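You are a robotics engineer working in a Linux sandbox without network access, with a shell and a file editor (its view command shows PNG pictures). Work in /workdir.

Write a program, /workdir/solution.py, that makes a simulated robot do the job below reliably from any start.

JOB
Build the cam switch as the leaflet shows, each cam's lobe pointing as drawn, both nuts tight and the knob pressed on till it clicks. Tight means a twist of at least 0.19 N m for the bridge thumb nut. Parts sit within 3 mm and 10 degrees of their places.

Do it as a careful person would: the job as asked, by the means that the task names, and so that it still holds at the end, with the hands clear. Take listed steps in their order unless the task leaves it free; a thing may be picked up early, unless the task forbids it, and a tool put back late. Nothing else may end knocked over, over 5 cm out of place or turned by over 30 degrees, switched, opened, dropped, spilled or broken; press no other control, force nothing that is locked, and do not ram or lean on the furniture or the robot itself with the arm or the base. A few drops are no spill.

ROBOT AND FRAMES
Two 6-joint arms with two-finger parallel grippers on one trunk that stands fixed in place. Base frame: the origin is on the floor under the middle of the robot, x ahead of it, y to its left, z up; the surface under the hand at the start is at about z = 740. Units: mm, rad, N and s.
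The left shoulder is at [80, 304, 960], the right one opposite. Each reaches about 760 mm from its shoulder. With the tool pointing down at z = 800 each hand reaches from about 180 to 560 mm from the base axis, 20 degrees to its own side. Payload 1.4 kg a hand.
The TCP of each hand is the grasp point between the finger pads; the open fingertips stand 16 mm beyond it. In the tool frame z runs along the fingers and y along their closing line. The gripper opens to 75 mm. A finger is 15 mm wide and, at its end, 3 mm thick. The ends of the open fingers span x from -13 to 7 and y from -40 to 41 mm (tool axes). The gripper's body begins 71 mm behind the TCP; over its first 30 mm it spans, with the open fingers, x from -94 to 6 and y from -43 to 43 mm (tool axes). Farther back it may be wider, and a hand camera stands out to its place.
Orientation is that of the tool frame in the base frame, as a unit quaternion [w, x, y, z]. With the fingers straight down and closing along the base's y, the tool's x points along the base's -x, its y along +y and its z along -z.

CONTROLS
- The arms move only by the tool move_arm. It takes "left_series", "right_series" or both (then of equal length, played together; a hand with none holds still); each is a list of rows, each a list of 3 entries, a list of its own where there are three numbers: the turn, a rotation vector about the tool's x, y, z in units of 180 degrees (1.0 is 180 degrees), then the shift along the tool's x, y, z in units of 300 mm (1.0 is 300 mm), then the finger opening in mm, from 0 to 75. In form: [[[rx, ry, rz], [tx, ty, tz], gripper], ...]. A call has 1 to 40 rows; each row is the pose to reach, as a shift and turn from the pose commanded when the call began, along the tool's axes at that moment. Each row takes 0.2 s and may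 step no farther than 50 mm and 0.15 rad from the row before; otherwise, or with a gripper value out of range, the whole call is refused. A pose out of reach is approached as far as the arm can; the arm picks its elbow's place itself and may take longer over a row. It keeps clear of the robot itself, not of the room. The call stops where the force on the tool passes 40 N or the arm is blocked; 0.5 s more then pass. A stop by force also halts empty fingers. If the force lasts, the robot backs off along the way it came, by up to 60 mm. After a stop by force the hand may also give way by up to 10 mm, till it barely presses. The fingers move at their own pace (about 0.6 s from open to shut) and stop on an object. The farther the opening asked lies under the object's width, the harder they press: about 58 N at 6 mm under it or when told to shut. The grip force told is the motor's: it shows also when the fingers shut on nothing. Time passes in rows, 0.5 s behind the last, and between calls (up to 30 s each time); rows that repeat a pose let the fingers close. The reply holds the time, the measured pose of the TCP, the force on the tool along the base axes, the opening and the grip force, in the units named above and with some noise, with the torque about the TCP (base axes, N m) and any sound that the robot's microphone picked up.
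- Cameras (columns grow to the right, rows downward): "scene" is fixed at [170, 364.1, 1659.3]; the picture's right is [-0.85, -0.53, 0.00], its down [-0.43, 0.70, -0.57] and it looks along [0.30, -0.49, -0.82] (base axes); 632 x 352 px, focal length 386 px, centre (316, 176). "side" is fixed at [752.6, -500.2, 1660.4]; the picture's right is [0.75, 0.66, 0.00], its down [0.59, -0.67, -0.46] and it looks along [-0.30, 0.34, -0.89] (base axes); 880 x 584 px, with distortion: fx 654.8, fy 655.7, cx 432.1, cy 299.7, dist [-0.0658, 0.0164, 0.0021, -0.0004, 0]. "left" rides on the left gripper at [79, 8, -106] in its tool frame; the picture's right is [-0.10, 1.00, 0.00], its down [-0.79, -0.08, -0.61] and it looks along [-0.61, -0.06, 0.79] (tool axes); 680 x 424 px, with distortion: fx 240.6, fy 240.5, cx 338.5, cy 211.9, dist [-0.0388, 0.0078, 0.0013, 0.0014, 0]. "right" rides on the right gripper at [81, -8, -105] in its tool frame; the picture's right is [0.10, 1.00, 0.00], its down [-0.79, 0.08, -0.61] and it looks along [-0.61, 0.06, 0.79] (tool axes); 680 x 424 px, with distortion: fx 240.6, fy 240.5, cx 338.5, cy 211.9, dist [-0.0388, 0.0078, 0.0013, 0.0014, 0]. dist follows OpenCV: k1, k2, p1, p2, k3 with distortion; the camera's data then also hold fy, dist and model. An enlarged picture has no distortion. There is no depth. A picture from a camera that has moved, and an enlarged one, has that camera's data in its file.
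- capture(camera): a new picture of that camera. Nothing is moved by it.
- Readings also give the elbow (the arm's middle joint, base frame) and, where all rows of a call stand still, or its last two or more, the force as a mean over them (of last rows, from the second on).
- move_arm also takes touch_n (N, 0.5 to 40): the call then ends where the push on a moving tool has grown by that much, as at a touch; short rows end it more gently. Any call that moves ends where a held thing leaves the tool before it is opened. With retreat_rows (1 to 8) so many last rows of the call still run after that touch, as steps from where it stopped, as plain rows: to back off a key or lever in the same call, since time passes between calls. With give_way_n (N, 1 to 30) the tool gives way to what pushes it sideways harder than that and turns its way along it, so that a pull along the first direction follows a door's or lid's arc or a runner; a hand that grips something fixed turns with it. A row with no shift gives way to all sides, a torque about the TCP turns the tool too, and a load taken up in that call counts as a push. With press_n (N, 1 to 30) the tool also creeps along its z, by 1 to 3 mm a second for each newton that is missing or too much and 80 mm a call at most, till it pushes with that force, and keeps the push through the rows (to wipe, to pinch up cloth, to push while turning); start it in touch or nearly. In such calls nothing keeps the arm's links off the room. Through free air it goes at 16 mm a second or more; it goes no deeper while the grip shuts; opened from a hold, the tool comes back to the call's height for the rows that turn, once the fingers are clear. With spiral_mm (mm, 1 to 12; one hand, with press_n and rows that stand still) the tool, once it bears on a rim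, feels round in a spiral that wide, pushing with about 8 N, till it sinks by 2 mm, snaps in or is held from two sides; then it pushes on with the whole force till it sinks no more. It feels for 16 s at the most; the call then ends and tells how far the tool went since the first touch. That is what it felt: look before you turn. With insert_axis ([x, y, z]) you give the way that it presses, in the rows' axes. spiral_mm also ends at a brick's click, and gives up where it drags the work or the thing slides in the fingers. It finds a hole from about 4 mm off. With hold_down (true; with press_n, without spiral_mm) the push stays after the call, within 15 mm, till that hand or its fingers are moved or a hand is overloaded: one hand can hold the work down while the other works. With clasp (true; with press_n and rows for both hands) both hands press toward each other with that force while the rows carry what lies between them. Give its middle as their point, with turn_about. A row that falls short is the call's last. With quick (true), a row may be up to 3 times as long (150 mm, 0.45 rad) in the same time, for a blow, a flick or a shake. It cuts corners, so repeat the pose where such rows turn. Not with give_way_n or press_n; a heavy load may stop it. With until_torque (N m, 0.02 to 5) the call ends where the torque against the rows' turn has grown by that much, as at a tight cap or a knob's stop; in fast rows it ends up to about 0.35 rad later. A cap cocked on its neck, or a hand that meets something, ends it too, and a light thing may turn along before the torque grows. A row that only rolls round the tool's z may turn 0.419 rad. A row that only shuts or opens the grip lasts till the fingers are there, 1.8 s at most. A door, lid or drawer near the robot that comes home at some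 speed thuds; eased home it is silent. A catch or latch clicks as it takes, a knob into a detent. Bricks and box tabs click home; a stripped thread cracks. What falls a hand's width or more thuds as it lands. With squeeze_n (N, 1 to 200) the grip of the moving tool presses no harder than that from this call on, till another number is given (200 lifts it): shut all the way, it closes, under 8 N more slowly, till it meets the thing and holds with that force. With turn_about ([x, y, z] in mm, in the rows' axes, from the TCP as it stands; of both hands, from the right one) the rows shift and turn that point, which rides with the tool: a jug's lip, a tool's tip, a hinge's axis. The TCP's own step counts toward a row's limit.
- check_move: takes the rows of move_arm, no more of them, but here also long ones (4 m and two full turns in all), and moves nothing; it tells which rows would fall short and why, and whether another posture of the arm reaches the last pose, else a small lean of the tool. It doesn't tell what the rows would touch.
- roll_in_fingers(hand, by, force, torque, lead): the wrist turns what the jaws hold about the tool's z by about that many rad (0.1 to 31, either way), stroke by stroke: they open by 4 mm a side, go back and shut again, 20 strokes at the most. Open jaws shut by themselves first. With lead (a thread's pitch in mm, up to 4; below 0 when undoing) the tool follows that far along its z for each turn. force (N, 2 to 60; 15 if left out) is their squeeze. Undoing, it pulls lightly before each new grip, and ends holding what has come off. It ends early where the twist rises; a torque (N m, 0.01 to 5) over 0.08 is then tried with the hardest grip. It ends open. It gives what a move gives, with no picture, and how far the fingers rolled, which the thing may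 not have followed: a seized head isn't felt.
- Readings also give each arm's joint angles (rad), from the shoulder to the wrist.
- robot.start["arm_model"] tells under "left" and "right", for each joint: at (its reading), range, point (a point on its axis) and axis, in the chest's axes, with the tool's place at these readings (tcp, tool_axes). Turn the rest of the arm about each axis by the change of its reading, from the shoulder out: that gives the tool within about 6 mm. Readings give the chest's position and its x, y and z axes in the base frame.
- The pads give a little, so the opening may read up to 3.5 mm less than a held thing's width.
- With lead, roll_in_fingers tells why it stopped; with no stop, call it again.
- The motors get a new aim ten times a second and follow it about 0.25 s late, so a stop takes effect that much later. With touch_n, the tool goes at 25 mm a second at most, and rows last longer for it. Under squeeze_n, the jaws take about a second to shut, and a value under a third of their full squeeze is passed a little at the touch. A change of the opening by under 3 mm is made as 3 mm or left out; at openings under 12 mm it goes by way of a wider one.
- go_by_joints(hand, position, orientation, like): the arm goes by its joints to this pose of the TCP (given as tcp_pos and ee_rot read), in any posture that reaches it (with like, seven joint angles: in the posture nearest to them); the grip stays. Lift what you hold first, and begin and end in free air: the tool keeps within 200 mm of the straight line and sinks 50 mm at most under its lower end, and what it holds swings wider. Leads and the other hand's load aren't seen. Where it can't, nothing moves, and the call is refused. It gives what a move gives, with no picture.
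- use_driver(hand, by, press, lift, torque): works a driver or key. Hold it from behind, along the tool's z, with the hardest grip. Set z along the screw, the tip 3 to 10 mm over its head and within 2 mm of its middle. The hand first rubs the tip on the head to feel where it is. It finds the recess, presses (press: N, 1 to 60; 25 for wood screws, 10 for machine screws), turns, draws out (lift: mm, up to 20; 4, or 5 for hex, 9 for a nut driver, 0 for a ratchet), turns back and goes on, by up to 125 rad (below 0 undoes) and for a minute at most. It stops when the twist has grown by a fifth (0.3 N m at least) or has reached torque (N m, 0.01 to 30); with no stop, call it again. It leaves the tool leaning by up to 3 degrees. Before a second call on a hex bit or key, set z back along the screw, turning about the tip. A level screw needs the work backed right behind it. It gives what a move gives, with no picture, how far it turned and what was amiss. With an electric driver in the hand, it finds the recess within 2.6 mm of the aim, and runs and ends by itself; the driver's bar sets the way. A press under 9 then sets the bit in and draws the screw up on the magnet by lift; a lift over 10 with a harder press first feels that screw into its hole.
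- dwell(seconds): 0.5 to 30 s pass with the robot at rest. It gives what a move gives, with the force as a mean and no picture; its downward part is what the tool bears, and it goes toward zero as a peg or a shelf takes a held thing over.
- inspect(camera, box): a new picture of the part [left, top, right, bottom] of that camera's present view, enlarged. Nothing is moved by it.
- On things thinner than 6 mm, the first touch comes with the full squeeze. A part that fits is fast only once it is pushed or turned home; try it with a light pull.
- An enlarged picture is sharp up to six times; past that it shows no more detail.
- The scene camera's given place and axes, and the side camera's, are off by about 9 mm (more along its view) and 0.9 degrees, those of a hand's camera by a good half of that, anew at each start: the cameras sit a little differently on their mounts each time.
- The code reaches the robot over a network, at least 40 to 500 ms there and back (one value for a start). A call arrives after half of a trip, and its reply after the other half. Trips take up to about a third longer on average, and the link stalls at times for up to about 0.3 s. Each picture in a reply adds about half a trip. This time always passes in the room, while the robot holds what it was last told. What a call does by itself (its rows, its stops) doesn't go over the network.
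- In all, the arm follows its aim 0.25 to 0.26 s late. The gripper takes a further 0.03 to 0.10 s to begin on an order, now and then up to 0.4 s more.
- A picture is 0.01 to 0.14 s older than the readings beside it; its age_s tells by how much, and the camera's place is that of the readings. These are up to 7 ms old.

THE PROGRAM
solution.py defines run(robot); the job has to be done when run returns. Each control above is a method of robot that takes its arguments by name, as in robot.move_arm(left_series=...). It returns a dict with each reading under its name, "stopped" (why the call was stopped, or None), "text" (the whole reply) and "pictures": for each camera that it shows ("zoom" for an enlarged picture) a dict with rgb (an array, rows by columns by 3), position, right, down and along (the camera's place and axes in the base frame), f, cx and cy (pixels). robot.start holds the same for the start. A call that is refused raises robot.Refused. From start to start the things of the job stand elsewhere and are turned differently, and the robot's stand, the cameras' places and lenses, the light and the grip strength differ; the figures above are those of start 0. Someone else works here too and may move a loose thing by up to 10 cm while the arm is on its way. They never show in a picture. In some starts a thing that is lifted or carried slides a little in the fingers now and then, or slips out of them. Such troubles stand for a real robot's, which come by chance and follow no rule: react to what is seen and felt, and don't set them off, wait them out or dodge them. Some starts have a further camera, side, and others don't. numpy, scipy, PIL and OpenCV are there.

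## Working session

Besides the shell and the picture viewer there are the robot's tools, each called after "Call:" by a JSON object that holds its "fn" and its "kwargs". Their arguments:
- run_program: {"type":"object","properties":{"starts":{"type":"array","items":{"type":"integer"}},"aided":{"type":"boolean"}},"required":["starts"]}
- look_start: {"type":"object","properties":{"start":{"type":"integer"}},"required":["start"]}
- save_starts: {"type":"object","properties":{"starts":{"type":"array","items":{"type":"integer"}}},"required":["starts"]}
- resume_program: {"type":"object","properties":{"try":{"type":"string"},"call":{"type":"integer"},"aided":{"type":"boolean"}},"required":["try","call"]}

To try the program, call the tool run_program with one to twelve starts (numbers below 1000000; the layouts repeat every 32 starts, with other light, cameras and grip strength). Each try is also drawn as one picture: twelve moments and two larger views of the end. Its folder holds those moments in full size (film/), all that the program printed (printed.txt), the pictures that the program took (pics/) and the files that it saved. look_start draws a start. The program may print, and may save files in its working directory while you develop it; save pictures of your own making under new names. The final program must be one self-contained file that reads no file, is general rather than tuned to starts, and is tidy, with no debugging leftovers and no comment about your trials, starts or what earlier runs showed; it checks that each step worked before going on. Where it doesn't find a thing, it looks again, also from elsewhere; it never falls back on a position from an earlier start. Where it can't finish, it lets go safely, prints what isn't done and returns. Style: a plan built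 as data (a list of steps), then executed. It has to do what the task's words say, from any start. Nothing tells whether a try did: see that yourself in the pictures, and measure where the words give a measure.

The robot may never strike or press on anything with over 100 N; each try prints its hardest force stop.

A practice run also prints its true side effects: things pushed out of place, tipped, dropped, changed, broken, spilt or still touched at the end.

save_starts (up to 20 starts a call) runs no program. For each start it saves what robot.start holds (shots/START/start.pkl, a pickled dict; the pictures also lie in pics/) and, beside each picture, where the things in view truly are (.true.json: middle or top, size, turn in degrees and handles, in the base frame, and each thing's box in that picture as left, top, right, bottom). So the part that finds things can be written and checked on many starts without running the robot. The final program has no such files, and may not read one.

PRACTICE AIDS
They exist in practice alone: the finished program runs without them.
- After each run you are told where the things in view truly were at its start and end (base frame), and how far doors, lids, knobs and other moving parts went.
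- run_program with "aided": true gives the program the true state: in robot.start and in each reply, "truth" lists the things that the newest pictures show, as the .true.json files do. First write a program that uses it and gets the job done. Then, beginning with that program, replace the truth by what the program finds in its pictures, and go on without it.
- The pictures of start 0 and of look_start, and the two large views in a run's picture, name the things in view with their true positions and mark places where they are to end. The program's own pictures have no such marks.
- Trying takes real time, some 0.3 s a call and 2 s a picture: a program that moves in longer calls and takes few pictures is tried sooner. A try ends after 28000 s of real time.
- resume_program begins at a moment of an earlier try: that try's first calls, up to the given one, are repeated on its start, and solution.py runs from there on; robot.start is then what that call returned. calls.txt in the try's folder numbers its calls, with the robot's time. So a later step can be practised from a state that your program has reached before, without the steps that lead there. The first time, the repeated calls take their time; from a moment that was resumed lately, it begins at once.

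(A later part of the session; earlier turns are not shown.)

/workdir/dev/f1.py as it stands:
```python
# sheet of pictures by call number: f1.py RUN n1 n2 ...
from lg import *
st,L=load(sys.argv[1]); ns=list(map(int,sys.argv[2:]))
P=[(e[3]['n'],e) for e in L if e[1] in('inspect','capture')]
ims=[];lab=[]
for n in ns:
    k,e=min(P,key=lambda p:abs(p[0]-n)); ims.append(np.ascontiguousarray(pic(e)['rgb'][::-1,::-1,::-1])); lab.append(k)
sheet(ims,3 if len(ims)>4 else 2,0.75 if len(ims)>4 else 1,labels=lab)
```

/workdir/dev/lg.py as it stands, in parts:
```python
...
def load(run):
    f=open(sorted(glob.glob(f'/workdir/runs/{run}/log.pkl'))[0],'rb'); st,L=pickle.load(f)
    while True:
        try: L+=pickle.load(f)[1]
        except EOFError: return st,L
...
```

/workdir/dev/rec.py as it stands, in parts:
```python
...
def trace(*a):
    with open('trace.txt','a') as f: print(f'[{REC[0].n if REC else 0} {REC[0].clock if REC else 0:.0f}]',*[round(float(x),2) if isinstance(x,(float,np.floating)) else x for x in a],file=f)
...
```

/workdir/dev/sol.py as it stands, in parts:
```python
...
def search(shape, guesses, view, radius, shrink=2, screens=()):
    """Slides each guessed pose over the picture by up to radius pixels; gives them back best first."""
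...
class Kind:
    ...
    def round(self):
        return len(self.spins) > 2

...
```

```bash
cd /workdir && sed -n '14,150p' runs/038_start114/trace.txt | grep -v "  base\|lineup [12]" | cut -c1-120 | head -90
```

```text
[33 48] errors [0.58 0.75 0.8  1.06 1.32 0.09] [544.7  -62.58 -79.46]
[35 56] base view 0.86
[35 56] errors [0.57 0.74 0.8  1.06 1.31 1.12 1.04] [545.4  -61.47 -79.4 ]
[37 60] base view 0.84
[37 60] errors [0.56 0.73 0.82 1.1  1.3  0.88 1.52 0.87] [546.43 -61.02 -79.28]
[39 63] base view 0.81
[39 63] errors [0.54 0.74 0.86 1.17 1.27 0.54 1.78 0.55 0.95] [547.7  -61.27 -79.08]
[41 67] base view 0.86
[41 67] errors [0.54 0.74 0.86 1.18 1.27 0.71 1.51 0.73 1.09 0.99] [547.99 -61.1  -79.04]
[42 71] === step 0 barrier
[45 75] spot barrier [555.32 234.2  753.  ] 0.86 True
[45 75] fetch barrier left [4.46  inf] [553.07 234.41 752.06] 0.76 41.38 50.0
[47 81] again 0.88 [-1.31 -2.36  2.14] [-0.53  0.54 -0.11]
[49 84] again 0.86 [-0.7  -0.55  0.17] [ 0.24  0.18 -0.1 ]
[49 84]   lineup 0 2.96 [0.64 0.39 0.8  0.29] -5.22
[51 85] again 0.85 [-0.41  0.44  0.17] [0.02 0.03 0.05]
[51 85]   lineup 0 0.89 [ 0.64 -0.01  0.24  0.28] -5.18
[52 88] sunk 4.81 [-1.62  0.61 -3.81]
[53 89] closed 33.2 54.5
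[55 91]  grip 0.65 33.2 [1.12 0.06 0.16] [ 0.11  0.06 -1.1 ]
[55 91] route 0 left 3.57 8.63 6.94
[58 96]  grip 0.76 33.2 [ 0.19  0.09 -0.06] [ 0.1  -0.14  0.64]
[58 96] gap 36.77 [8.43 3.24] [ 3.07 -2.39  0.56] 2.0
[61 98]  grip 0.69 33.2 [ 1.04 -0.11 -0.22] [ 0.15 -0.12  0.55]
[61 98] gap 9.2 [2.29 3.49] [ 1.07 -0.59  0.51] 0.24
[61 98]   lineup 0 2.14 [0.93 0.52 0.26 0.51] -9.2
[65 101]  grip 0.71 33.2 [-0.09  0.01  0.03] [ 0.03 -0.    0.03]
[65 101] gap 9.13 [0.48 2.79] [ 1.21 -0.12  0.11] 0.22
[65 101]   lineup 0 1.56 [ 0.92 -0.05  0.45 -0.17] -9.13
[68 103]  grip 0.7 33.2 [-2.42  0.11  0.53] [-0.54  0.55 -2.58]
[68 103] gap 11.45 [-1.52  2.2 ] [ 0.37  0.29 -2.42] 2.14
[71 105]  grip 0.73 33.2 [-0.25  0.02  0.05] [-0.06  0.03 -0.26]
[71 105] gap 6.59 [-0.57  2.27] [ 0.36 -0.15 -0.27] 0.76
[71 105]   lineup 0 2.3 [ 0.67 -0.27  0.51 -0.75] -6.59
[76 109]  grip 0.74 33.2 [-0.09  0.04  0.02] [ 0.04 -0.07  0.28]
[76 109] gap 7.13 [1.81 0.86] [-0.43 -0.97  0.34] 0.66
[76 109]   lineup 0 1.04 [ 0.72  0.13 -0.17  0.59] -7.13
[80 111]  grip 0.73 33.2 [ 0.    0.03 -0.  ] [0.02 0.06 0.15]
[80 111] gap 7.26 [0.5  1.51] [ 0.12 -0.51  0.06] 0.55
[80 111]   lineup 0 0.81 [ 0.74 -0.13  0.19 -0.06] -7.26
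[83 113]  grip 0.72 33.2 [-0.12 -0.1   0.02] [-0.22  0.   -0.9 ]
[83 113] gap 7.44 [0.78 1.03] [-0.17 -0.62 -0.93] 1.22
[83 113]   lineup 0 0.91 [ 0.75 -0.31 -0.19 -1.15] -7.44
[87 115]  grip 0.73 33.2 [-0.02  0.11  0.02] [ 0.25 -0.04  0.98]
[87 115] gap 7.39 [1.96 1.91] [-0.34 -1.    1.01] 0.54
[87 115]   lineup 0 1.32 [0.75 0.4  0.16 1.28] -7.39
[90 117]  grip 0.73 33.2 [ 0.01 -0.04 -0.02] [-0.05  0.05 -0.12]
[90 117] gap 7.33 [0.79 1.89] [ 0.46 -0.63 -0.43] 0.61
[90 117]   lineup 0 0.81 [ 0.74 -0.09  0.09 -0.66] -7.33
[93 120]  grip 0.71 33.2 [-0.29 -0.02  0.08] [-0.16  0.13 -0.51]
[93 120] entered [-0.41  0.78  0.82] [-0.17 -0.15 -0.94]
[96 122]  grip 0.74 33.2 [ 0.31 -0.02 -0.07] [-0.04 -0.05  0.12]
[96 122] gap 11.98 [-2.1  -1.64] [-0.57  0.09 -0.82] 1.11
[96 122]   lineup 0 4.81 [ 1.22 -1.2  -0.25 -0.95] -11.98
[99 124]  grip 0.73 33.2 [-0.05  0.05  0.02] [ 0.11 -0.05  0.28]
[99 124] gap 12.14 [0.37 1.44] [-0.09 -0.58  0.18] 0.88
[99 124]   lineup 0 0.3 [ 1.23 -0.03  0.02  0.24] -12.14
[102 127]  grip 0.71 33.2 [-0.29 -0.09  0.13] [-0.41  0.16 -1.  ]
[102 127] entered [-1.57 -0.69  0.59] [-1.39  0.23 -0.84]
[105 129]  grip 0.72 33.2 [ 0.34  0.08 -0.09] [ 0.16 -0.09  0.94]
[105 129] gap 12.5 [-2.26 -1.8 ] [-1.64  0.52  0.11] 1.71
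[105 129]   lineup 0 5.05 [ 1.27 -1.15 -0.04  0.18] -12.5
[108 131]  grip 0.74 33.2 [ 0.1  -0.05 -0.02] [-0.05 -0.04 -0.19]
[108 131] gap 12.48 [0.9  1.77] [-0.79 -0.29 -0.08] 1.87
[108 131]   lineup 0 0.43 [ 1.26  0.06 -0.12 -0.02] -12.48
[111 133]  grip 0.72 33.2 [ 0.89 -0.02 -0.12] [ 0.01 -0.06  0.9 ]
[111 133] entered [-0.24 -0.51  0.16] [-1.72  0.36  0.81]
[114 136]  grip 0.74 33.2 [-1.    0.04  0.21] [-0.22  0.13 -0.95]
[114 136] gap 14.37 [-0.99 -0.19] [-2.01  0.55 -0.15] 2.72
[114 136]   lineup 0 3.19 [ 1.46 -0.7  -0.3   0.01] -14.37
[119 140]  grip 0.72 33.2 [-0.05  0.07 -0.  ] [0.17 0.07 0.7 ]
[119 140] gap 14.19 [-0.21  3.59] [-0.9   0.52  0.87] 2.25
[119 140]   lineup 0 1.29 [1.43 0.2  0.49 0.83] -14.19
[122 141]  grip 0.73 33.2 [ 0.09 -0.05 -0.01] [-0.16 -0.03 -0.64]
[122 141] gap 14.12 [0.43 2.7 ] [-0.85  0.3  -0.57] 2.63
[122 141]   lineup 0 0.44 [ 1.43 -0.02 -0.16 -0.67] -14.12
[125 144]  grip 0.71 33.2 [-0.06 -0.02  0.07] [-0.11  0.07  0.02]
[125 144] entered [-1.65  0.18  0.26] [-2.17  1.21 -0.51]
[128 146]  grip 0.72 33.2 [ 0.05 -0.05 -0.02] [-0.12 -0.01 -0.41]
[128 146] gap 12.25 [-3.11 -1.72] [-2.8   1.65 -0.95] 3.74
[131 149]  grip 0.69 33.2 [-0.    0.07  0.04] [ 0.27 -0.07  0.55]
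[131 149] gap 7.22 [-1.88  2.32] [ 0.79 -0.28  0.64] 0.88
[131 149]   lineup 0 4.18 [ 0.73 -0.44  1.22 -0.05] -7.22
[134 151]  grip 0.72 33.2 [-0.06  0.01  0.01] [ 0.01  0.05 -0.02]
[134 151] gap 6.6 [1.49 0.25] [ 0.1  -1.42 -0.1 ] 1.0
[134 151]   lineup 0 0.42 [ 0.67 -0.05 -0.12 -0.04] -6.6
[137 153]  grip 0.71 33.2 [-0.09 -0.01  0.03] [-0.06  0.09 -0.07]
[137 153] entered [ 0.75 -0.75  0.78] [-0.39 -1.04 -0.16]
[140 156]  grip 0.74 33.2 [ 0.24  0.08 -0.05] [ 0.1  -0.12  0.69]
[140 156] TROUBLE the barrier does not go over its posts
```

```bash
cd /workdir && sed -n '14,150p' runs/038_start100/trace.txt | grep -v "  base\|lineup [12]" | cut -c1-120 | head -70
```

```text
[33 59] errors [0.34 0.37 0.4  0.57 0.24 0.07] [530.11   2.64 -83.11]
[35 69] base view 0.81
[35 69] errors [0.33 0.38 0.4  0.59 0.24 0.48 0.44] [530.24   3.41 -83.02]
[37 73] base view 0.82
[37 73] errors [0.38 0.57 0.41 0.52 0.28 0.87 1.57 1.99] [527.8    1.03 -83.57]
[39 77] base view 0.8
[39 77] errors [0.41 0.66 0.42 0.49 0.29 0.7  2.25 0.97 2.3 ] [524.11  -0.86 -83.82]
[41 81] base view 0.82
[41 81] errors [0.41 0.66 0.42 0.49 0.29 0.64 2.24 1.06 2.28 0.34] [524.04  -0.9  -83.82]
[42 86] === step 0 barrier
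[45 91] spot barrier [546.  180.1 753. ] 0.89 True
[45 91] fetch barrier left [3.24  inf] [544.65 180.5  752.21] 0.86 35.39 50.0
[47 99] again 0.88 [-1.    0.51  3.69] [-0.79  0.33 -0.12]
[49 102] again 0.81 [-0.35  0.34  0.12] [-0.05 -0.04  0.09]
[49 102]   lineup 0 1.0 [ 0.71 -0.16  0.23  0.02] -5.96
[50 105] sunk 5.65 [0.21 0.76 1.02]
[51 108] sunk 1.02 [-1.58  0.26 -2.67]
[52 109] closed 33.3 50.0
[54 112]  grip 0.67 33.3 [2.11 0.1  1.23] [ 1.87 -0.61 -4.54]
[54 112] route 0 left 2.59 11.62 5.71
[57 117]  grip 0.84 33.3 [ 0.71  0.15 -0.24] [ 0.24 -0.23  1.05]
[57 117] gap 32.86 [7.32 3.36] [ 2.91 -1.99  0.75] 1.66
[60 120]  grip 0.76 33.3 [-0.69 -0.05  0.26] [-0.38  0.31 -0.98]
[60 120] gap 12.09 [-1.06  4.06] [ 0.6  -0.3  -0.92] 1.55
[63 124]  grip 0.74 33.3 [ 0.34  0.07 -0.12] [ 0.19 -0.06  0.33]
[63 124] gap 8.21 [-0.66  1.28] [ 0.67 -0.32  0.32] 0.39
[63 124]   lineup 0 2.13 [ 0.89 -0.37  0.44  0.16] -8.21
[68 129]  grip 0.73 33.3 [ 0.46 -0.01 -0.16] [ 0.47 -0.07  1.01]
[68 129] gap 7.68 [1.68 1.78] [ 1.39 -0.97  0.81] 1.13
[68 129]   lineup 0 0.88 [0.83 0.25 0.   1.02] -7.68
[73 135]  grip 0.77 33.3 [-0.63  0.01  0.25] [-0.65 -0.02 -1.1 ]
[73 135] gap 8.18 [-1.13  2.85] [ 1.5  -0.23 -0.96] 0.53
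[76 138]  grip 0.75 33.3 [-0.18 -0.02  0.02] [ 0.1   0.26 -0.19]
[76 138] gap 7.63 [0.72 0.22] [ 0.73 -0.11 -0.22] 0.43
[76 138]   lineup 0 1.62 [ 0.83 -0.37 -0.19 -0.17] -7.63
[80 142]  grip 0.75 33.3 [ 0.16  0.05 -0.05] [-0.05 -0.08 -0.06]
[80 142] gap 7.25 [0.97 1.98] [ 1.12 -0.18 -0.13] 0.36
[80 142]   lineup 0 0.38 [ 0.79  0.02  0.05 -0.19] -7.25
[83 146]  grip 0.76 33.3 [-0.71 -0.08  0.31] [-0.37  0.14 -0.34]
[83 146] entered [-0.6   0.72  1.84] [ 0.26  0.24 -0.47]
[86 150]  grip 0.76 33.3 [ 0.53  0.03 -0.2 ] [ 0.11 -0.13  0.22]
[86 150] gap 15.16 [-0.62 -0.1 ] [ 0.33  0.16 -0.26] 0.87
[86 150]   lineup 0 3.33 [ 1.65 -0.78 -0.17 -0.23] -15.16
[91 155]  grip 0.8 33.3 [-0.15 -0.03  0.04] [0.18 0.07 0.31]
[91 155] gap 15.33 [-0.11  1.36] [0.8  0.11 0.28] 0.82
[91 155]   lineup 0 1.77 [ 1.67 -0.34  0.04  0.33] -15.33
[94 158]  grip 0.74 33.3 [-0.27 -0.03  0.1 ] [-0.06  0.09 -0.25]
[94 158] gap 15.58 [0.23 2.7 ] [ 1.22  0.06 -0.29] 0.87
[94 158]   lineup 0 0.65 [ 1.69 -0.16  0.06 -0.39] -15.58
[97 161]  grip 0.75 33.3 [ 1.43  0.09 -0.36] [ 0.21 -0.5   1.66]
[97 161] entered [-0.11  0.01  1.04] [0.19 0.26 1.35]
[100 165]  grip 0.79 33.3 [-1.06 -0.04  0.3 ] [-0.31  0.64 -1.27]
[100 165] gap 14.71 [-1.7  -0.96] [-0.37  1.06  0.08] 1.56
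[100 165]   lineup 0 4.71 [ 1.61 -1.06  0.01  0.1 ] -14.71
[105 170]  grip 0.8 33.3 [-0.1  -0.01  0.04] [-0.02 -0.1  -0.02]
[105 170] gap 15.0 [0.17 2.51] [0.49 0.52 0.1 ] 1.47
[105 170]   lineup 0 0.69 [ 1.63 -0.13  0.09  0.08] -15.0
[108 174]  grip 0.75 33.3 [0.01 0.   0.06] [-0.26  0.22 -0.27]
[108 174] entered [-1.4  -0.22  1.21] [-0.99  1.46 -0.19]
[111 178]  grip 0.78 33.3 [ 0.21  0.02 -0.1 ] [ 0.32 -0.04  0.67]
[111 178] gap 12.65 [-1.8  -1.18] [-0.9   1.6   0.47] 2.19
[111 178]   lineup 0 4.54 [ 1.38 -0.89 -0.15  0.65] -12.65
[115 182]  grip 0.79 33.3 [ 0.24 -0.03 -0.06] [-0.16 -0.12 -0.11]
[115 182] gap 12.76 [-0.21  3.51] [ 0.4   1.26 -0.11] 2.21
[115 182]   lineup 0 0.74 [ 1.38  0.11  0.09 -0.17] -12.76
[118 185]  grip 0.74 33.3 [-0.64  0.01  0.35] [-0.41  0.25 -0.89]
[118 185] entered [-2.28  1.1   1.3 ] [-1.03  2.11 -1.02]
[121 189]  grip 0.76 33.3 [-0.16 -0.05  0.05] [-0.07 -0.02 -0.06]
[121 189] gap 15.88 [-2.86  0.31] [-1.3   2.21 -1.06] 3.26
[124 193]  grip 0.77 33.3 [-0.19  0.    0.05] [-0.02  0.14 -0.26]
```

```bash
cd /workdir/dev && python3 f1.py 038_start114 90 93 102 111 125 137 && cp ../v/m.png ../v/m1.png && python3 f1.py 038_start100 80 83 97 108 118 124 && cp ../v/m.png ../v/m2.png; cd ..; sed -n '150,300p' runs/038_start114/trace.txt | grep "route\|entered\|TROUBLE\|fetch\|SEAT"| cut -c1-120;  sed -n '147,300p' runs/038_start100/trace.txt | grep "route\|entered\|TROUBLE\|fetch\|SEAT"| cut -c1-120
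```

```text
[159 174] entered [-2.04  0.19  0.86] [-0.25 -0.17 -0.84]
[175 186] entered [-1.84 -0.28 -0.77] [-0.7   0.22  0.41]
[188 197] entered [-0.28  0.28  0.83] [ 0.08 -0.3  -0.59]
[197 205] entered [-0.32  0.64  0.86] [-0.13 -0.12 -0.65]
[211 216] entered [-1.05 -0.92  0.51] [-0.93  0.48 -0.46]
[229 230] entered [-2.18  0.48  0.72] [-0.16 -0.09  0.44]
[235 234] TROUBLE the barrier does not go over its posts
[235 234] route 0 left 3.74 10.03 7.07
[241 247] fetch barrier left [5.18 8.13] [ 345.   -170.    739.87] 0.0 42.0 50.0
[251 264] route 0 left 3.35 3.71 7.52
[268 278] entered [-0.38 -0.42 -6.24] [-0.52  0.68  0.23]
[147 218] TROUBLE the barrier does not go over its posts
[147 218] route 0 left 2.73 11.96 5.8
[171 246] entered [-1.33  0.01  1.44] [-0.27  0.14  0.21]
[185 263] entered [0.45 0.58 1.31] [-0.03 -0.3   0.9 ]
[195 274] entered [-1.04  0.61  1.42] [-1.27  0.74 -0.64]
[216 300] entered [-0.14 -0.96  1.43] [0.08 0.06 0.35]
[226 312] entered [-0.79  1.01  1.12] [-0.75  0.49  0.62]
[232 319] TROUBLE the barrier does not go over its posts
[232 319] route 0 left 3.06 13.72 6.16
[238 338] fetch barrier left [3.48 4.69] [345.     0.   739.87] 0.0 36.0 50.0
[248 355] route 0 left 2.08 4.65 5.67
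[267 381] entered [ 0.58 -0.33 -8.97] [ 0.91 -0.47  0.83]
```

View /workdir/v/m1.png

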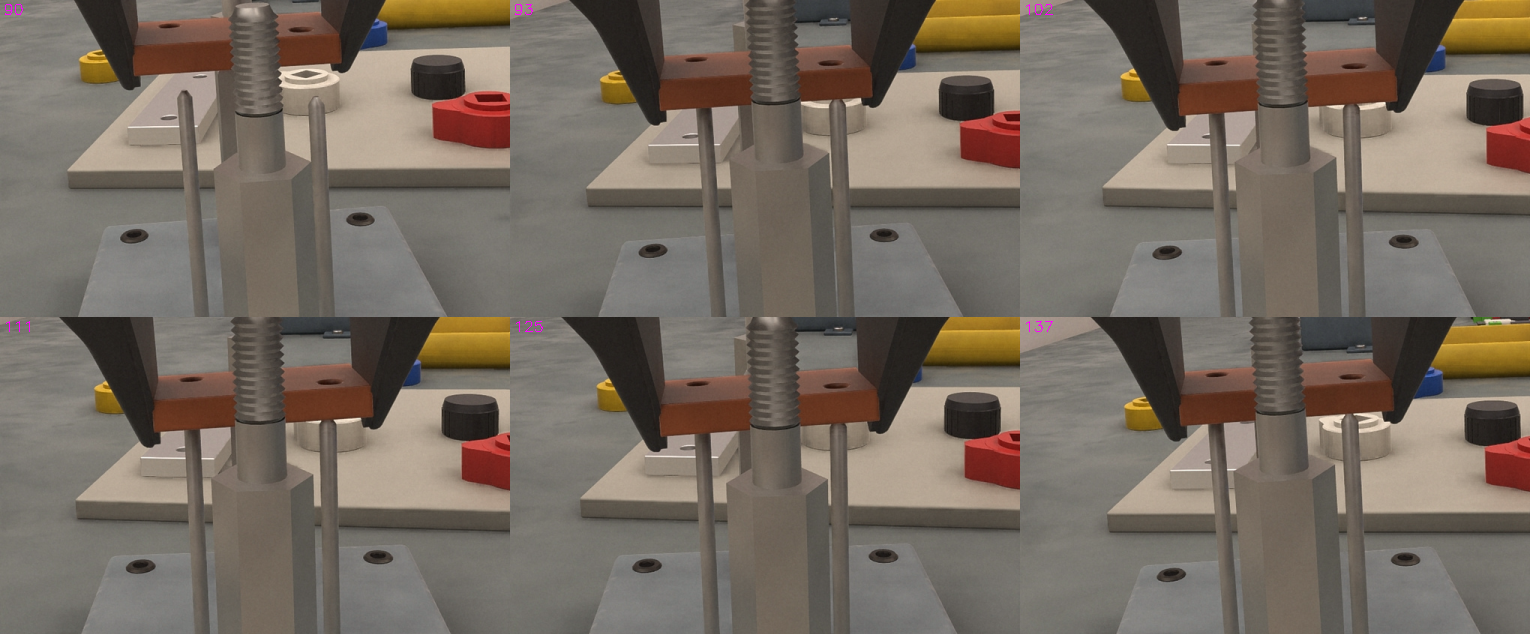

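View /workdir/v/m2.png

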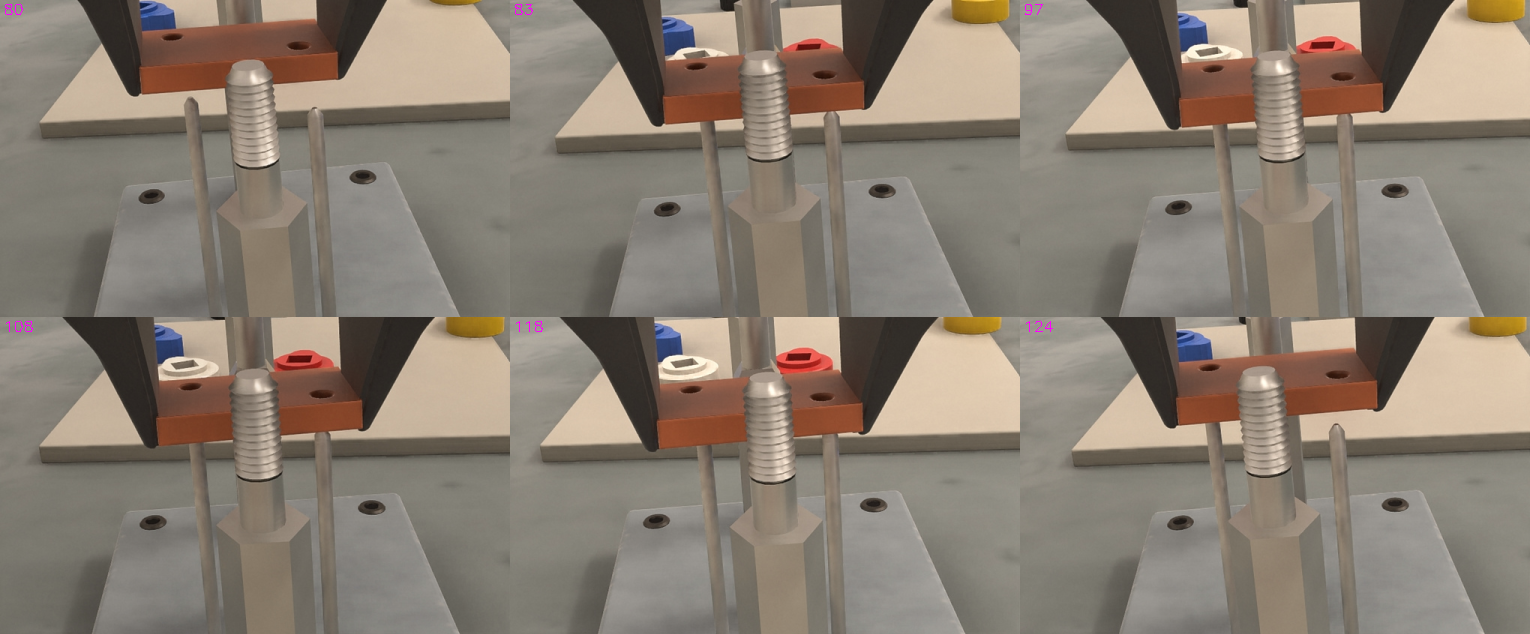

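```bash
cd /workdir && awk '/=== step 10/,/=== step 11/' runs/038_start121/trace.txt | grep -v "lineup\|  base" | cut -c1-140 | awk '!/spot/ || /True/' | head -70; grep -n "TROUBLE\|=== " runs/038_start121/trace.txt | head -30
```

```text
[854 1662] === step 10 switch
[859 1670] spot switch [423.5  -85.78 753.  ] 0.34 True
[860 1670] spot switch [ 671.7  -119.15  753.  ] 0.42 True
[864 1681] spot switch [425.17 -51.42 753.  ] 0.38 True
[865 1681] spot switch [431.94  74.66 753.  ] 0.36 True
[866 1681] spot switch [433.   126.64 753.  ] 0.41 True
[867 1681] spot switch [433.   105.64 753.  ] 0.37 True
[871 1698] spot switch [ 645.45 -360.4   753.  ] 0.32 True
[872 1698] spot switch [ 685.01 -257.51  753.  ] 0.3 True
[873 1698] spot switch [439.   189.64 753.  ] 0.26 True
[878 1715] spot switch [ 370.29 -186.6   753.  ] 0.8 True
[878 1715] fetch switch right [5.01 0.11] [ 373.87 -187.35  743.88] 0.11 17.95 43.7
[880 1721] again 0.78 [ 1.64  1.68 -4.05] [-0.11 -0.29  0.  ]
[882 1724] again 0.77 [-0.31 -0.68 -0.63] [ 0.08 -0.07 -0.1 ]
[883 1727] sunk 7.24 [-1.21  0.12 -0.06]
[884 1729] closed 27.4 50.1
[886 1731]  grip 0.68 27.4 [0.05 0.01 0.37] [ 0.09 -0.11 -0.1 ]
[886 1731] route 10 right 0.0 0.0 2.11
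[889 1736]  grip 0.69 27.4 [ 0.44 -0.01  0.21] [ 0.38 -0.3  -0.42]
[889 1736] gap 33.03 [-6.61  5.48] [ 3.06  2.3  -0.35] 0.78
[892 1740]  grip 0.65 27.4 [-0.2   0.06 -0.12] [ 0.01 -0.03 -0.09]
[892 1740] gap 11.04 [-2.06  2.31] [ 0.99  0.65 -0.3 ] 0.22
[895 1744]  grip 0.65 27.4 [-1.18 -0.15 -0.75] [-0.67  0.6   0.98]
[895 1744] entered [-0.26 -0.51 -8.44] [-1.04 -0.1   0.66]
[899 1748] SEAT 10 0.8 [ 0.46 -0.39  0.35] [-0.01  0.14 -0.12]
[899 1748] === step 11 white cam
23:[42 80] === step 0 barrier
95:[119 216] === step 1 switch
105:[135 255] TROUBLE the switch cannot be made out in the hand
110:[141 274] TROUBLE there is no room to take the switch
127:[166 337] TROUBLE the switch is no longer where it was seen
176:[218 434] === step 2 red cam
213:[255 497] === step 3 barrier
247:[289 547] === step 4 switch
285:[334 637] === step 5 yellow cam
314:[366 693] === step 6 barrier
347:[398 741] === step 7 switch
395:[464 873] TROUBLE no switch is found within reach
457:[553 1074] TROUBLE the fingers missed the switch
521:[643 1250] TROUBLE no switch is found within reach
546:[673 1325] TROUBLE the switch is no longer where it was seen
594:[731 1453] TROUBLE the switch cannot be made out in the hand
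629:[765 1509] === step 8 blue cam
681:[820 1608] === step 9 barrier
711:[854 1662] === step 10 switch
745:[899 1748] === step 11 white cam
774:[929 1803] === step 12 bridge
787:[943 1841] TROUBLE the right arm was stopped on its way
819:[980 1909] === step 13 thumb nut
881:[1113 2300] === step 14 thumb nut
972:[1263 2721] === step 15 knob
```

```bash
cd /workdir && cat > dev/q22.py <<'E'
import glob,re,numpy as np,collections
W=collections.defaultdict(list)
mins={'barrier':20,'switch':25,'cam':30,'bridge':29.7,'nut':14.8,'knob':16}
for f in sorted(glob.glob('/workdir/runs/03[2-9]*/trace.txt')):
    L=open(f).read().splitlines()
    for i,l in enumerate(L):
        m=re.search(r'=== step \d+ (.*)',l)
        if m: k=m[1].split()[-1]
        m=re.search(r'closed (\S+)',l)
        if m:
            w=float(m[1]); W[k].append(w)
            if w<mins[k]-3: print(f.split('/')[3],k,l,'|',L[i+1][:70],'|',L[i+2][:70])
for k,v in W.items(): print(k,sorted(collections.Counter(np.round(v).astype(int).tolist()).items()))
E
python3 dev/q22.py
```

```text
033_start82 switch [113 199] closed 16.3 53.9 | [115 201]  grip 0.35 16.3 [-6.2   3.78  3.04] [ 8.29 -9.93  9.67] | [115 201] TROUBLE the switch cannot be made out in the hand
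037_start116 bridge [683 1292] closed 0.0 40.1 | [685 1296] TROUBLE the fingers missed the bridge | [688 1301] spot bridge [ 656.15 -346.51  753.  ] 0.78 True
037_start116 bridge [698 1323] closed 0.0 37.8 | [700 1327] TROUBLE the fingers missed the bridge | [703 1331] spot bridge [ 341.62 -499.35  753.  ] 0.45 False
038_start113 cam [246 422] closed 9.8 55.3 | [248 425]  grip 0.25 9.8 [3.68 3.57 5.96] [ 8.91 -9.54 10.39] | [248 425] TROUBLE the red cam cannot be made out in the hand
038_start113 cam [271 471] closed 10.1 55.7 | [273 474]  grip 0.36 9.8 [ 3.35 -0.91  0.81] [ 2.61 -0.94 -2.17] | [273 474] TROUBLE the red cam cannot be made out in the hand
038_start113 cam [299 539] closed 10.0 55.4 | [301 541]  grip 0.34 9.8 [ 2.69  1.05 -1.21] [3.92 0.73 2.58] | [301 541] TROUBLE the red cam cannot be made out in the hand
038_start113 cam [328 600] closed 10.2 56.3 | [330 603]  grip 0.35 9.8 [ 4.05  2.52 -1.28] [ 3.01 -1.89 -3.62] | [330 603] TROUBLE the red cam cannot be made out in the hand
038_start121 switch [133 253] closed 10.1 50.2 | [135 255]  grip 0.43 10.1 [-9.43  3.76  4.08] [ -4.8   30.   -11.59] | [135 255] TROUBLE the switch cannot be made out in the hand
038_start121 switch [551 1070] closed 0.0 38.8 | [553 1074] TROUBLE the fingers missed the switch | [556 1078] spot switch [ 427.67 -875.14  753.  ] 0.29 True
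038_start121 switch [698 1376] closed 16.1 50.4 | [700 1379]  grip 0.46 16.1 [ -1.58 -14.21  -4.38] [-16.85   5.     3.7 | [700 1379] route 7 right inf 0.0 3.18
barrier [(19, 47), (33, 161), (34, 10)]
switch [(0, 1), (10, 1), (16, 2), (24, 3), (25, 1), (27, 244), (28, 13), (30, 7), (31, 13), (32, 2)]
cam [(10, 4), (28, 99), (29, 53), (30, 5), (35, 3), (36, 134), (37, 1)]
bridge [(0, 2), (29, 76), (30, 8)]
nut [(23, 67), (24, 72)]
knob [(22, 14), (23, 41)]
```

```bash
cd /workdir && sed -n '95,175p;347,628p' runs/038_start121/trace.txt | grep -v "lineup\|  base" | cut -c1-140 | awk '!/spot/ || ($(NF-1)>0.5)' | grep -v " gap\|slide" | head -90
```

```text
[119 216] === step 1 switch
[125 231] spot switch [427.18 161.37 753.  ] 0.77 True
[125 231] fetch switch right [2.56 1.53] [433.66 160.86 747.09] 21.39 28.52 36.7
[128 244] again 0.77 [ 5.21 -5.06 -1.24] [ 1.34 -5.86  0.62]
[130 246] again 0.72 [-0.43  0.85 -0.78] [ 0.38 -0.31  0.12]
[131 249] sunk 9.95 [1.31 2.76 7.03]
[132 252] sunk 7.03 [-0.17  0.34 -1.09]
[133 253] closed 10.1 50.2
[135 255]  grip 0.43 10.1 [-9.43  3.76  4.08] [ -4.8   30.   -11.59]
[135 255] TROUBLE the switch cannot be made out in the hand
[135 255] route 1 right inf 51.49 2.11
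[137 267] down [-0.36 -0.82  3.07]
[139 271] fetch switch right [2.47 0.47] [ 345. -170.  740.] 0.0 12.0 43.7
[141 274] again 0.5 [ 0.83 -2.   10.49] [ 44.77 -78.6    1.73]
[141 274] TROUBLE there is no room to take the switch
[144 281] spot switch [506.69 149.1  753.  ] 0.77 True
[144 281] fetch switch left [2.47 3.18] [504.9  145.36 746.73] 0.38 24.23 43.7
[147 292] again 0.84 [-5.48  0.27 -0.06] [0.67 0.58 0.34]
[149 295] again 0.75 [-0.53 -0.99  0.26] [-0.08 -0.33 -0.27]
[151 297] again 0.76 [ 0.36  0.33 -0.11] [-0.01  0.09  0.1 ]
[152 299] sunk 5.44 [-0.12 -1.26  0.63]
[153 301] closed 27.2 49.5
[155 303]  grip 0.68 27.2 [-1.35  0.06  0.22] [ 0.05  0.24 -0.07]
[155 303] route 1 left inf 0.0 2.47
[159 317] down [  6.33 -14.55  27.57]
[161 321] fetch switch right [2.91 0.47] [ 345. -170.  740.] 0.0 12.0 43.7
[164 332] again 0.4 [ 3.72  0.63 11.58] [13.25 -4.36 -3.83]
[166 337] again 0.22 [-3.95  0.12  3.42] [ 0.64  4.04 -3.38]
[166 337] TROUBLE the switch is no longer where it was seen
[169 345] spot switch [511.6  87.6 753. ] 0.78 True
[169 345] fetch switch left [2.47 4.28] [509.9   84.2  747.47] 0.6 24.6 43.7
[172 355] again 0.82 [-1.9   1.   -1.32] [0.47 0.11 0.64]
[174 358] again 0.8 [-0.69 -0.85  0.05] [-0.22 -0.07 -0.13]
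[175 361] sunk 8.05 [ 0.1  -0.02  0.53]
[176 363] closed 27.2 50.1
[178 365]  grip 0.69 27.2 [-0.37 -0.1  -0.38] [-0.27  0.02  0.39]
[178 365] route 1 left inf 0.0 2.47
[180 373] down [ 0.5  -2.38  1.08]
[182 377] fetch switch right [3.22 1.33] [ 345. -170.  740.] 0.0 24.0 43.7
[185 387] again 0.7 [-0.73  0.39 -0.19] [-1.57 -0.1  -0.98]
[187 390] again 0.63 [-0.35  0.14 -0.63] [ 0.58 -0.37  0.48]
[190 393] again 0.63 [ 0.21 -0.04  0.14] [ 0.08  0.5  -0.06]
[191 396] sunk 7.48 [-1.11 -0.99 -0.46]
[192 398] closed 27.2 50.1
[194 400]  grip 0.6 27.2 [-1.6   0.2  -0.18] [-0.05  0.03 -0.11]
[194 400] route 1 right 0.31 0.0 2.47
[197 408]  grip 0.74 27.2 [ 1.26 -0.12  0.62] [-0.17 -0.88  0.15]
[200 412]  grip 0.67 27.2 [-0.08  0.01 -0.01] [ 0.14  0.01 -0.14]
[205 416]  grip 0.68 27.2 [0.08 0.04 0.05] [ 0.18  0.04 -0.27]
[208 419]  grip 0.66 27.2 [-0.15 -0.01 -0.07] [-0.13  0.03  0.16]
[211 422]  grip 0.66 27.2 [ 0.24 -0.01  0.12] [ 0.03 -0.08 -0.07]
[211 422] entered [ 1.18 -0.44 -9.62] [-0.19 -0.35 -0.13]
[218 434] SEAT 1 0.82 [-0.51  0.34  0.1 ] [-0.15  0.14  0.24]
[398 741] === step 7 switch
[421 790] fetch switch left [inf inf] [ 344.02 -199.54  762.35] 90.04 89.96 43.7
[431 810] spot switch [ 371.69 -184.02  753.  ] 0.54 False
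[436 825] spot switch [ 366.37 -186.06  753.  ] 0.58 True
[436 825] fetch switch left [inf inf] [ 348.14 -199.08  756.42] 90.54 89.46 43.7
[464 873] TROUBLE no switch is found within reach
[504 972] spot switch [ 365.1 -189.1  753. ] 0.64 True
[504 972] fetch switch left [inf inf] [ 346.17 -199.81  760.06] 90.2 89.8 43.7
[533 1025] spot switch [ 436.29 -692.06  753.  ] 0.51 True
[533 1025] fetch switch right [ inf 4.91] [ 438.3  -692.09  731.08] 39.57 22.35 36.7
[537 1046] again 0.64 [-1.65  7.47  7.21] [9.23 2.62 4.58]
[539 1049] again 0.58 [ 3.18 -3.99  3.58] [-2.74 -0.62  2.84]
[541 1052] again 0.62 [ 4.12 -0.37 -0.49] [-0.01  1.58  0.96]
[545 1056] again 0.58 [ 1.37 -1.9  -1.96] [ 0.42 -4.1   3.89]
[548 1064] sunk 17.6 [ 2.   -4.93 11.7 ]
[549 1066] sunk 11.7 [ 2.53 -4.42 11.81]
[550 1068] sunk 11.81 [ 2.62 -4.29 11.7 ]
[551 1070] closed 0.0 38.8
[553 1074] TROUBLE the fingers missed the switch
[608 1191] spot switch [ 364.31 -190.49  753.  ] 0.64 True
[608 1191] fetch switch left [inf inf] [ 345.92 -200.85  760.21] 90.15 89.85 43.7
[643 1250] TROUBLE no switch is found within reach
[648 1265] fetch switch left [inf inf] [ 578.71 -998.54  743.22] 3.41 176.59 43.7
[667 1300] fetch switch left [12.51 12.51] [427.08 -68.7  747.78] 37.74 46.61 48.0
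[669 1316] again 0.52 [-12.94  -9.68   1.44] [  4.52 -37.36  20.81]
[671 1321] again 0.44 [ 4.24 -1.14 -1.83] [0.99 2.42 0.47]
[673 1325] again 0.41 [ 0.78 -0.37  0.08] [0.59 0.04 1.73]
[673 1325] TROUBLE the switch is no longer where it was seen
[679 1336] spot switch [ 371.27 -198.07  753.  ] 0.54 True
[679 1336] fetch switch right [17.24 11.34] [ 361.4  -191.82  751.82] 89.79 23.8 41.0
[681 1346] again 0.61 [ 0.46  4.75 10.63] [ 3.72 -8.91 -0.1 ]
[683 1349] again 0.51 [ 2.13  2.14 -1.7 ] [ 1.85  3.26 -0.26]
[687 1356] again 0.54 [ 1.62  1.96 -1.08] [7.82 0.69 2.27]
[691 1361] again 0.54 [0.96 1.17 0.29] [-1.66  0.06  1.8 ]
[695 1370] sunk 17.23 [-10.04  -1.38   6.18]
[696 1372] sunk 6.18 [-10.4   -1.19   6.5 ]
[697 1374] sunk 6.5 [-10.19  -1.58   6.6 ]
```

```bash
cd /workdir && cat > dev/q23.py <<'E'
import glob,re,numpy as np,json
D=[]
for f in sorted(glob.glob('/workdir/runs/03[2-9]*/trace.txt')):
    L=open(f).read().splitlines(); w0=None; w=None
    for i,l in enumerate(L):
        m=re.search(r'  grip (\S+) (\S+)',l)
        if m:
            w=float(m[2])
            if w0 is not None:
                D.append(w0-w)
                if w0-w>0.9: print(f.split('/')[3],w0,l[:90])
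        if ' route ' in l: w0=w
        if 'closed' in l or '===' in l: w0=None
print(len(D),np.percentile(D,[0,1,50,99,100]))
off=[]
for s in range(32):
    seen={}
    for f in glob.glob(f'/workdir/shots/{s}/**/*.true.json',recursive=True):
        d=json.load(open(f)); d=d if isinstance(d,list) else d.get('things',d)
        for t in d: seen[(t['name'],tuple(t['middle']))]=t
    b=[k[1] for k in seen if 'base' in k[0]][0]
    o=[k[1][1]-b[1] for k in seen]; off.append((round(min(o)),round(max(o))))
print(off)
E
python3 dev/q23.py; grep -h "^\[.*fetch" runs/03[2-8]*/trace.txt | python3 -c "
import sys,re,numpy as np
P=np.array([re.findall(r'\[(.*?)\]',l)[2].split() for l in sys.stdin],float); print(np.sort(P[:,1])[:12],np.sort(P[:,1])[-12:])"; grep -n "GOOD_FIT =" src/*
```

```text
038_start113 35.6 [202 315]  grip 0.45 9.8 [ 4.    1.7  -3.39] [22.48  3.07 -6.18]
3979 [-0.6  0.   0.   0.4 25.8]
[-998.54 -692.09 -482.87 -481.78 -479.7  -477.04 -476.1  -462.83 -462.07
 -444.46 -441.99 -441.44] [456.45 457.23 457.79 458.91 459.62 459.71 459.73 459.84 488.19 549.5
 560.55 563.36]
src/20_vision.py:3:GOOD_FIT = 0.5Traceback (most recent call last):
  File "/workdir/dev/q23.py", line 20, in <module>
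    for t in d: seen[(t['name'],tuple(t['middle']))]=t
                                      ~^^^^^^^^^^
KeyError: 'middle'
```

```bash
cd /workdir/dev && python3 f1.py 038_start121 532 533 539 548 646 648 | tail -3
```

```text
(no output)
```

View /workdir/v/m.png

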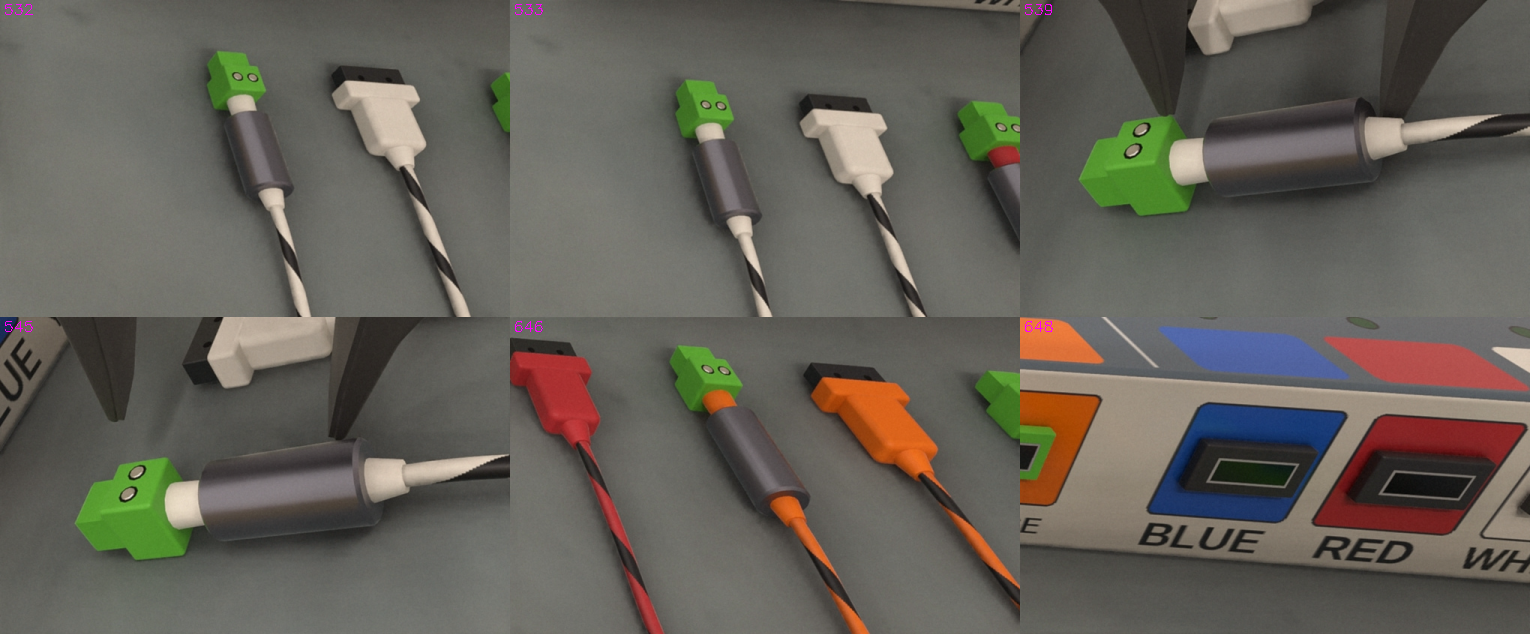

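```bash
cd /workdir && cat > dev/q24.py <<'E'
import glob,re,numpy as np,json
off=[];far=[]
for f in sorted(glob.glob('/workdir/runs/03[2-9]*/trace.txt')):
    L=open(f).read().splitlines(); by=None
    for l in L:
        m=re.search(r'errors \[.*?\] \[(.*?)\]',l)
        if m: by=float(m[1].split()[1])
        m=re.search(r'spot (.*?) \[(.*?)\] (\S+) True',l)
        if m and float(m[3])>0.38:
            d=float(m[2].split()[1])-by
            if abs(d)>400: far.append((round(d),m[1],float(m[3]),f.split('/')[3]))
for x in sorted(far): print(x)
E
python3 dev/q24.py | awk 'NR%1==0' | cut -c1-70 | column -c 200 | head -50; python3 -c "
import json,glob
d=json.load(open(glob.glob('/workdir/shots/0/**/*.true.json',recursive=True)[0])); print(str(d)[:400])"
```

```text
{'time_s': 0.0, 'things': [{'name': 'cam switch base', 'centre': [502.0, -123.0, 789.0], 'size': [144.0, 84.0, 99.0], 'yaw': -94.0, 'tilt': 0, 'foot_top_z': [740.0, 839.0], 'box': [410, 256, 513, 357]}, {'name': 'fibre barrier', 'centre': [550.0, 183.0, 757.0], 'size': [20.0, 34.0, 5.0], 'yaw': -90.0, 'tilt': 0, 'foot_top_z': [755.0, 760.0], 'box': [589, 192, 613, 211]}, {'name': 'lever switch', 'bash: column: command not found
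```

```bash
cd /workdir && python3 dev/q24.py | tr -d "'()" | paste - - - | cut -c1-170; python3 - <<'E'
import json,glob
off=[]
for s in range(32):
    seen={}
    for f in glob.glob(f'/workdir/shots/{s}/**/*.true.json',recursive=True):
        for t in json.load(open(f))['things']: seen[(t['name'],tuple(t['centre']))]=t
    b=[k[1] for k in seen if 'base' in k[0]][0]
    o=[k[1][1]-b[1] for k in seen]; off.append((round(min(o)),round(max(o))))
print(off)
E
```

```text
-915, switch, 0.44, 038_start121	-911, switch, 0.43, 038_start121	-910, switch, 0.43, 038_start121
-608, switch, 0.51, 038_start121	-590, switch, 0.4, 038_start121	-590, switch, 0.43, 038_start121
-589, switch, 0.4, 038_start121	-589, switch, 0.42, 038_start121	-589, switch, 0.42, 038_start121
-589, switch, 0.44, 038_start121	-586, switch, 0.41, 038_start121	-584, knob, 0.47, 033_start55
-581, switch, 0.39, 038_start121	-545, switch, 0.39, 038_start121	-536, switch, 0.41, 038_start121
400, switch, 0.81, 033_start78	423, switch, 0.72, 035_start63	423, switch, 0.72, 037_start95
429, switch, 0.75, 037_start95	432, switch, 0.78, 035_start63	438, switch, 0.79, 038_start100
[(-319, 379), (-347, 351), (-343, 393), (-347, 360), (-360, 347), (-382, 349), (-340, 388), (-262, 372), (-353, 367), (-378, 355), (-364, 365), (-340, 386), (-295, 383), (-364, 357), (-346, 395), (-295, 328), (-316, 377), (-315, 347), (-373, 371), (-312, 385), (-305, 379), (-322, 370), (-352, 351), (-332, 371), (-302, 384), (-347, 390), (-385, 347), (-318, 388), (-329, 303), (-364, 353), (-272, 397), (-340, 431)]
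```

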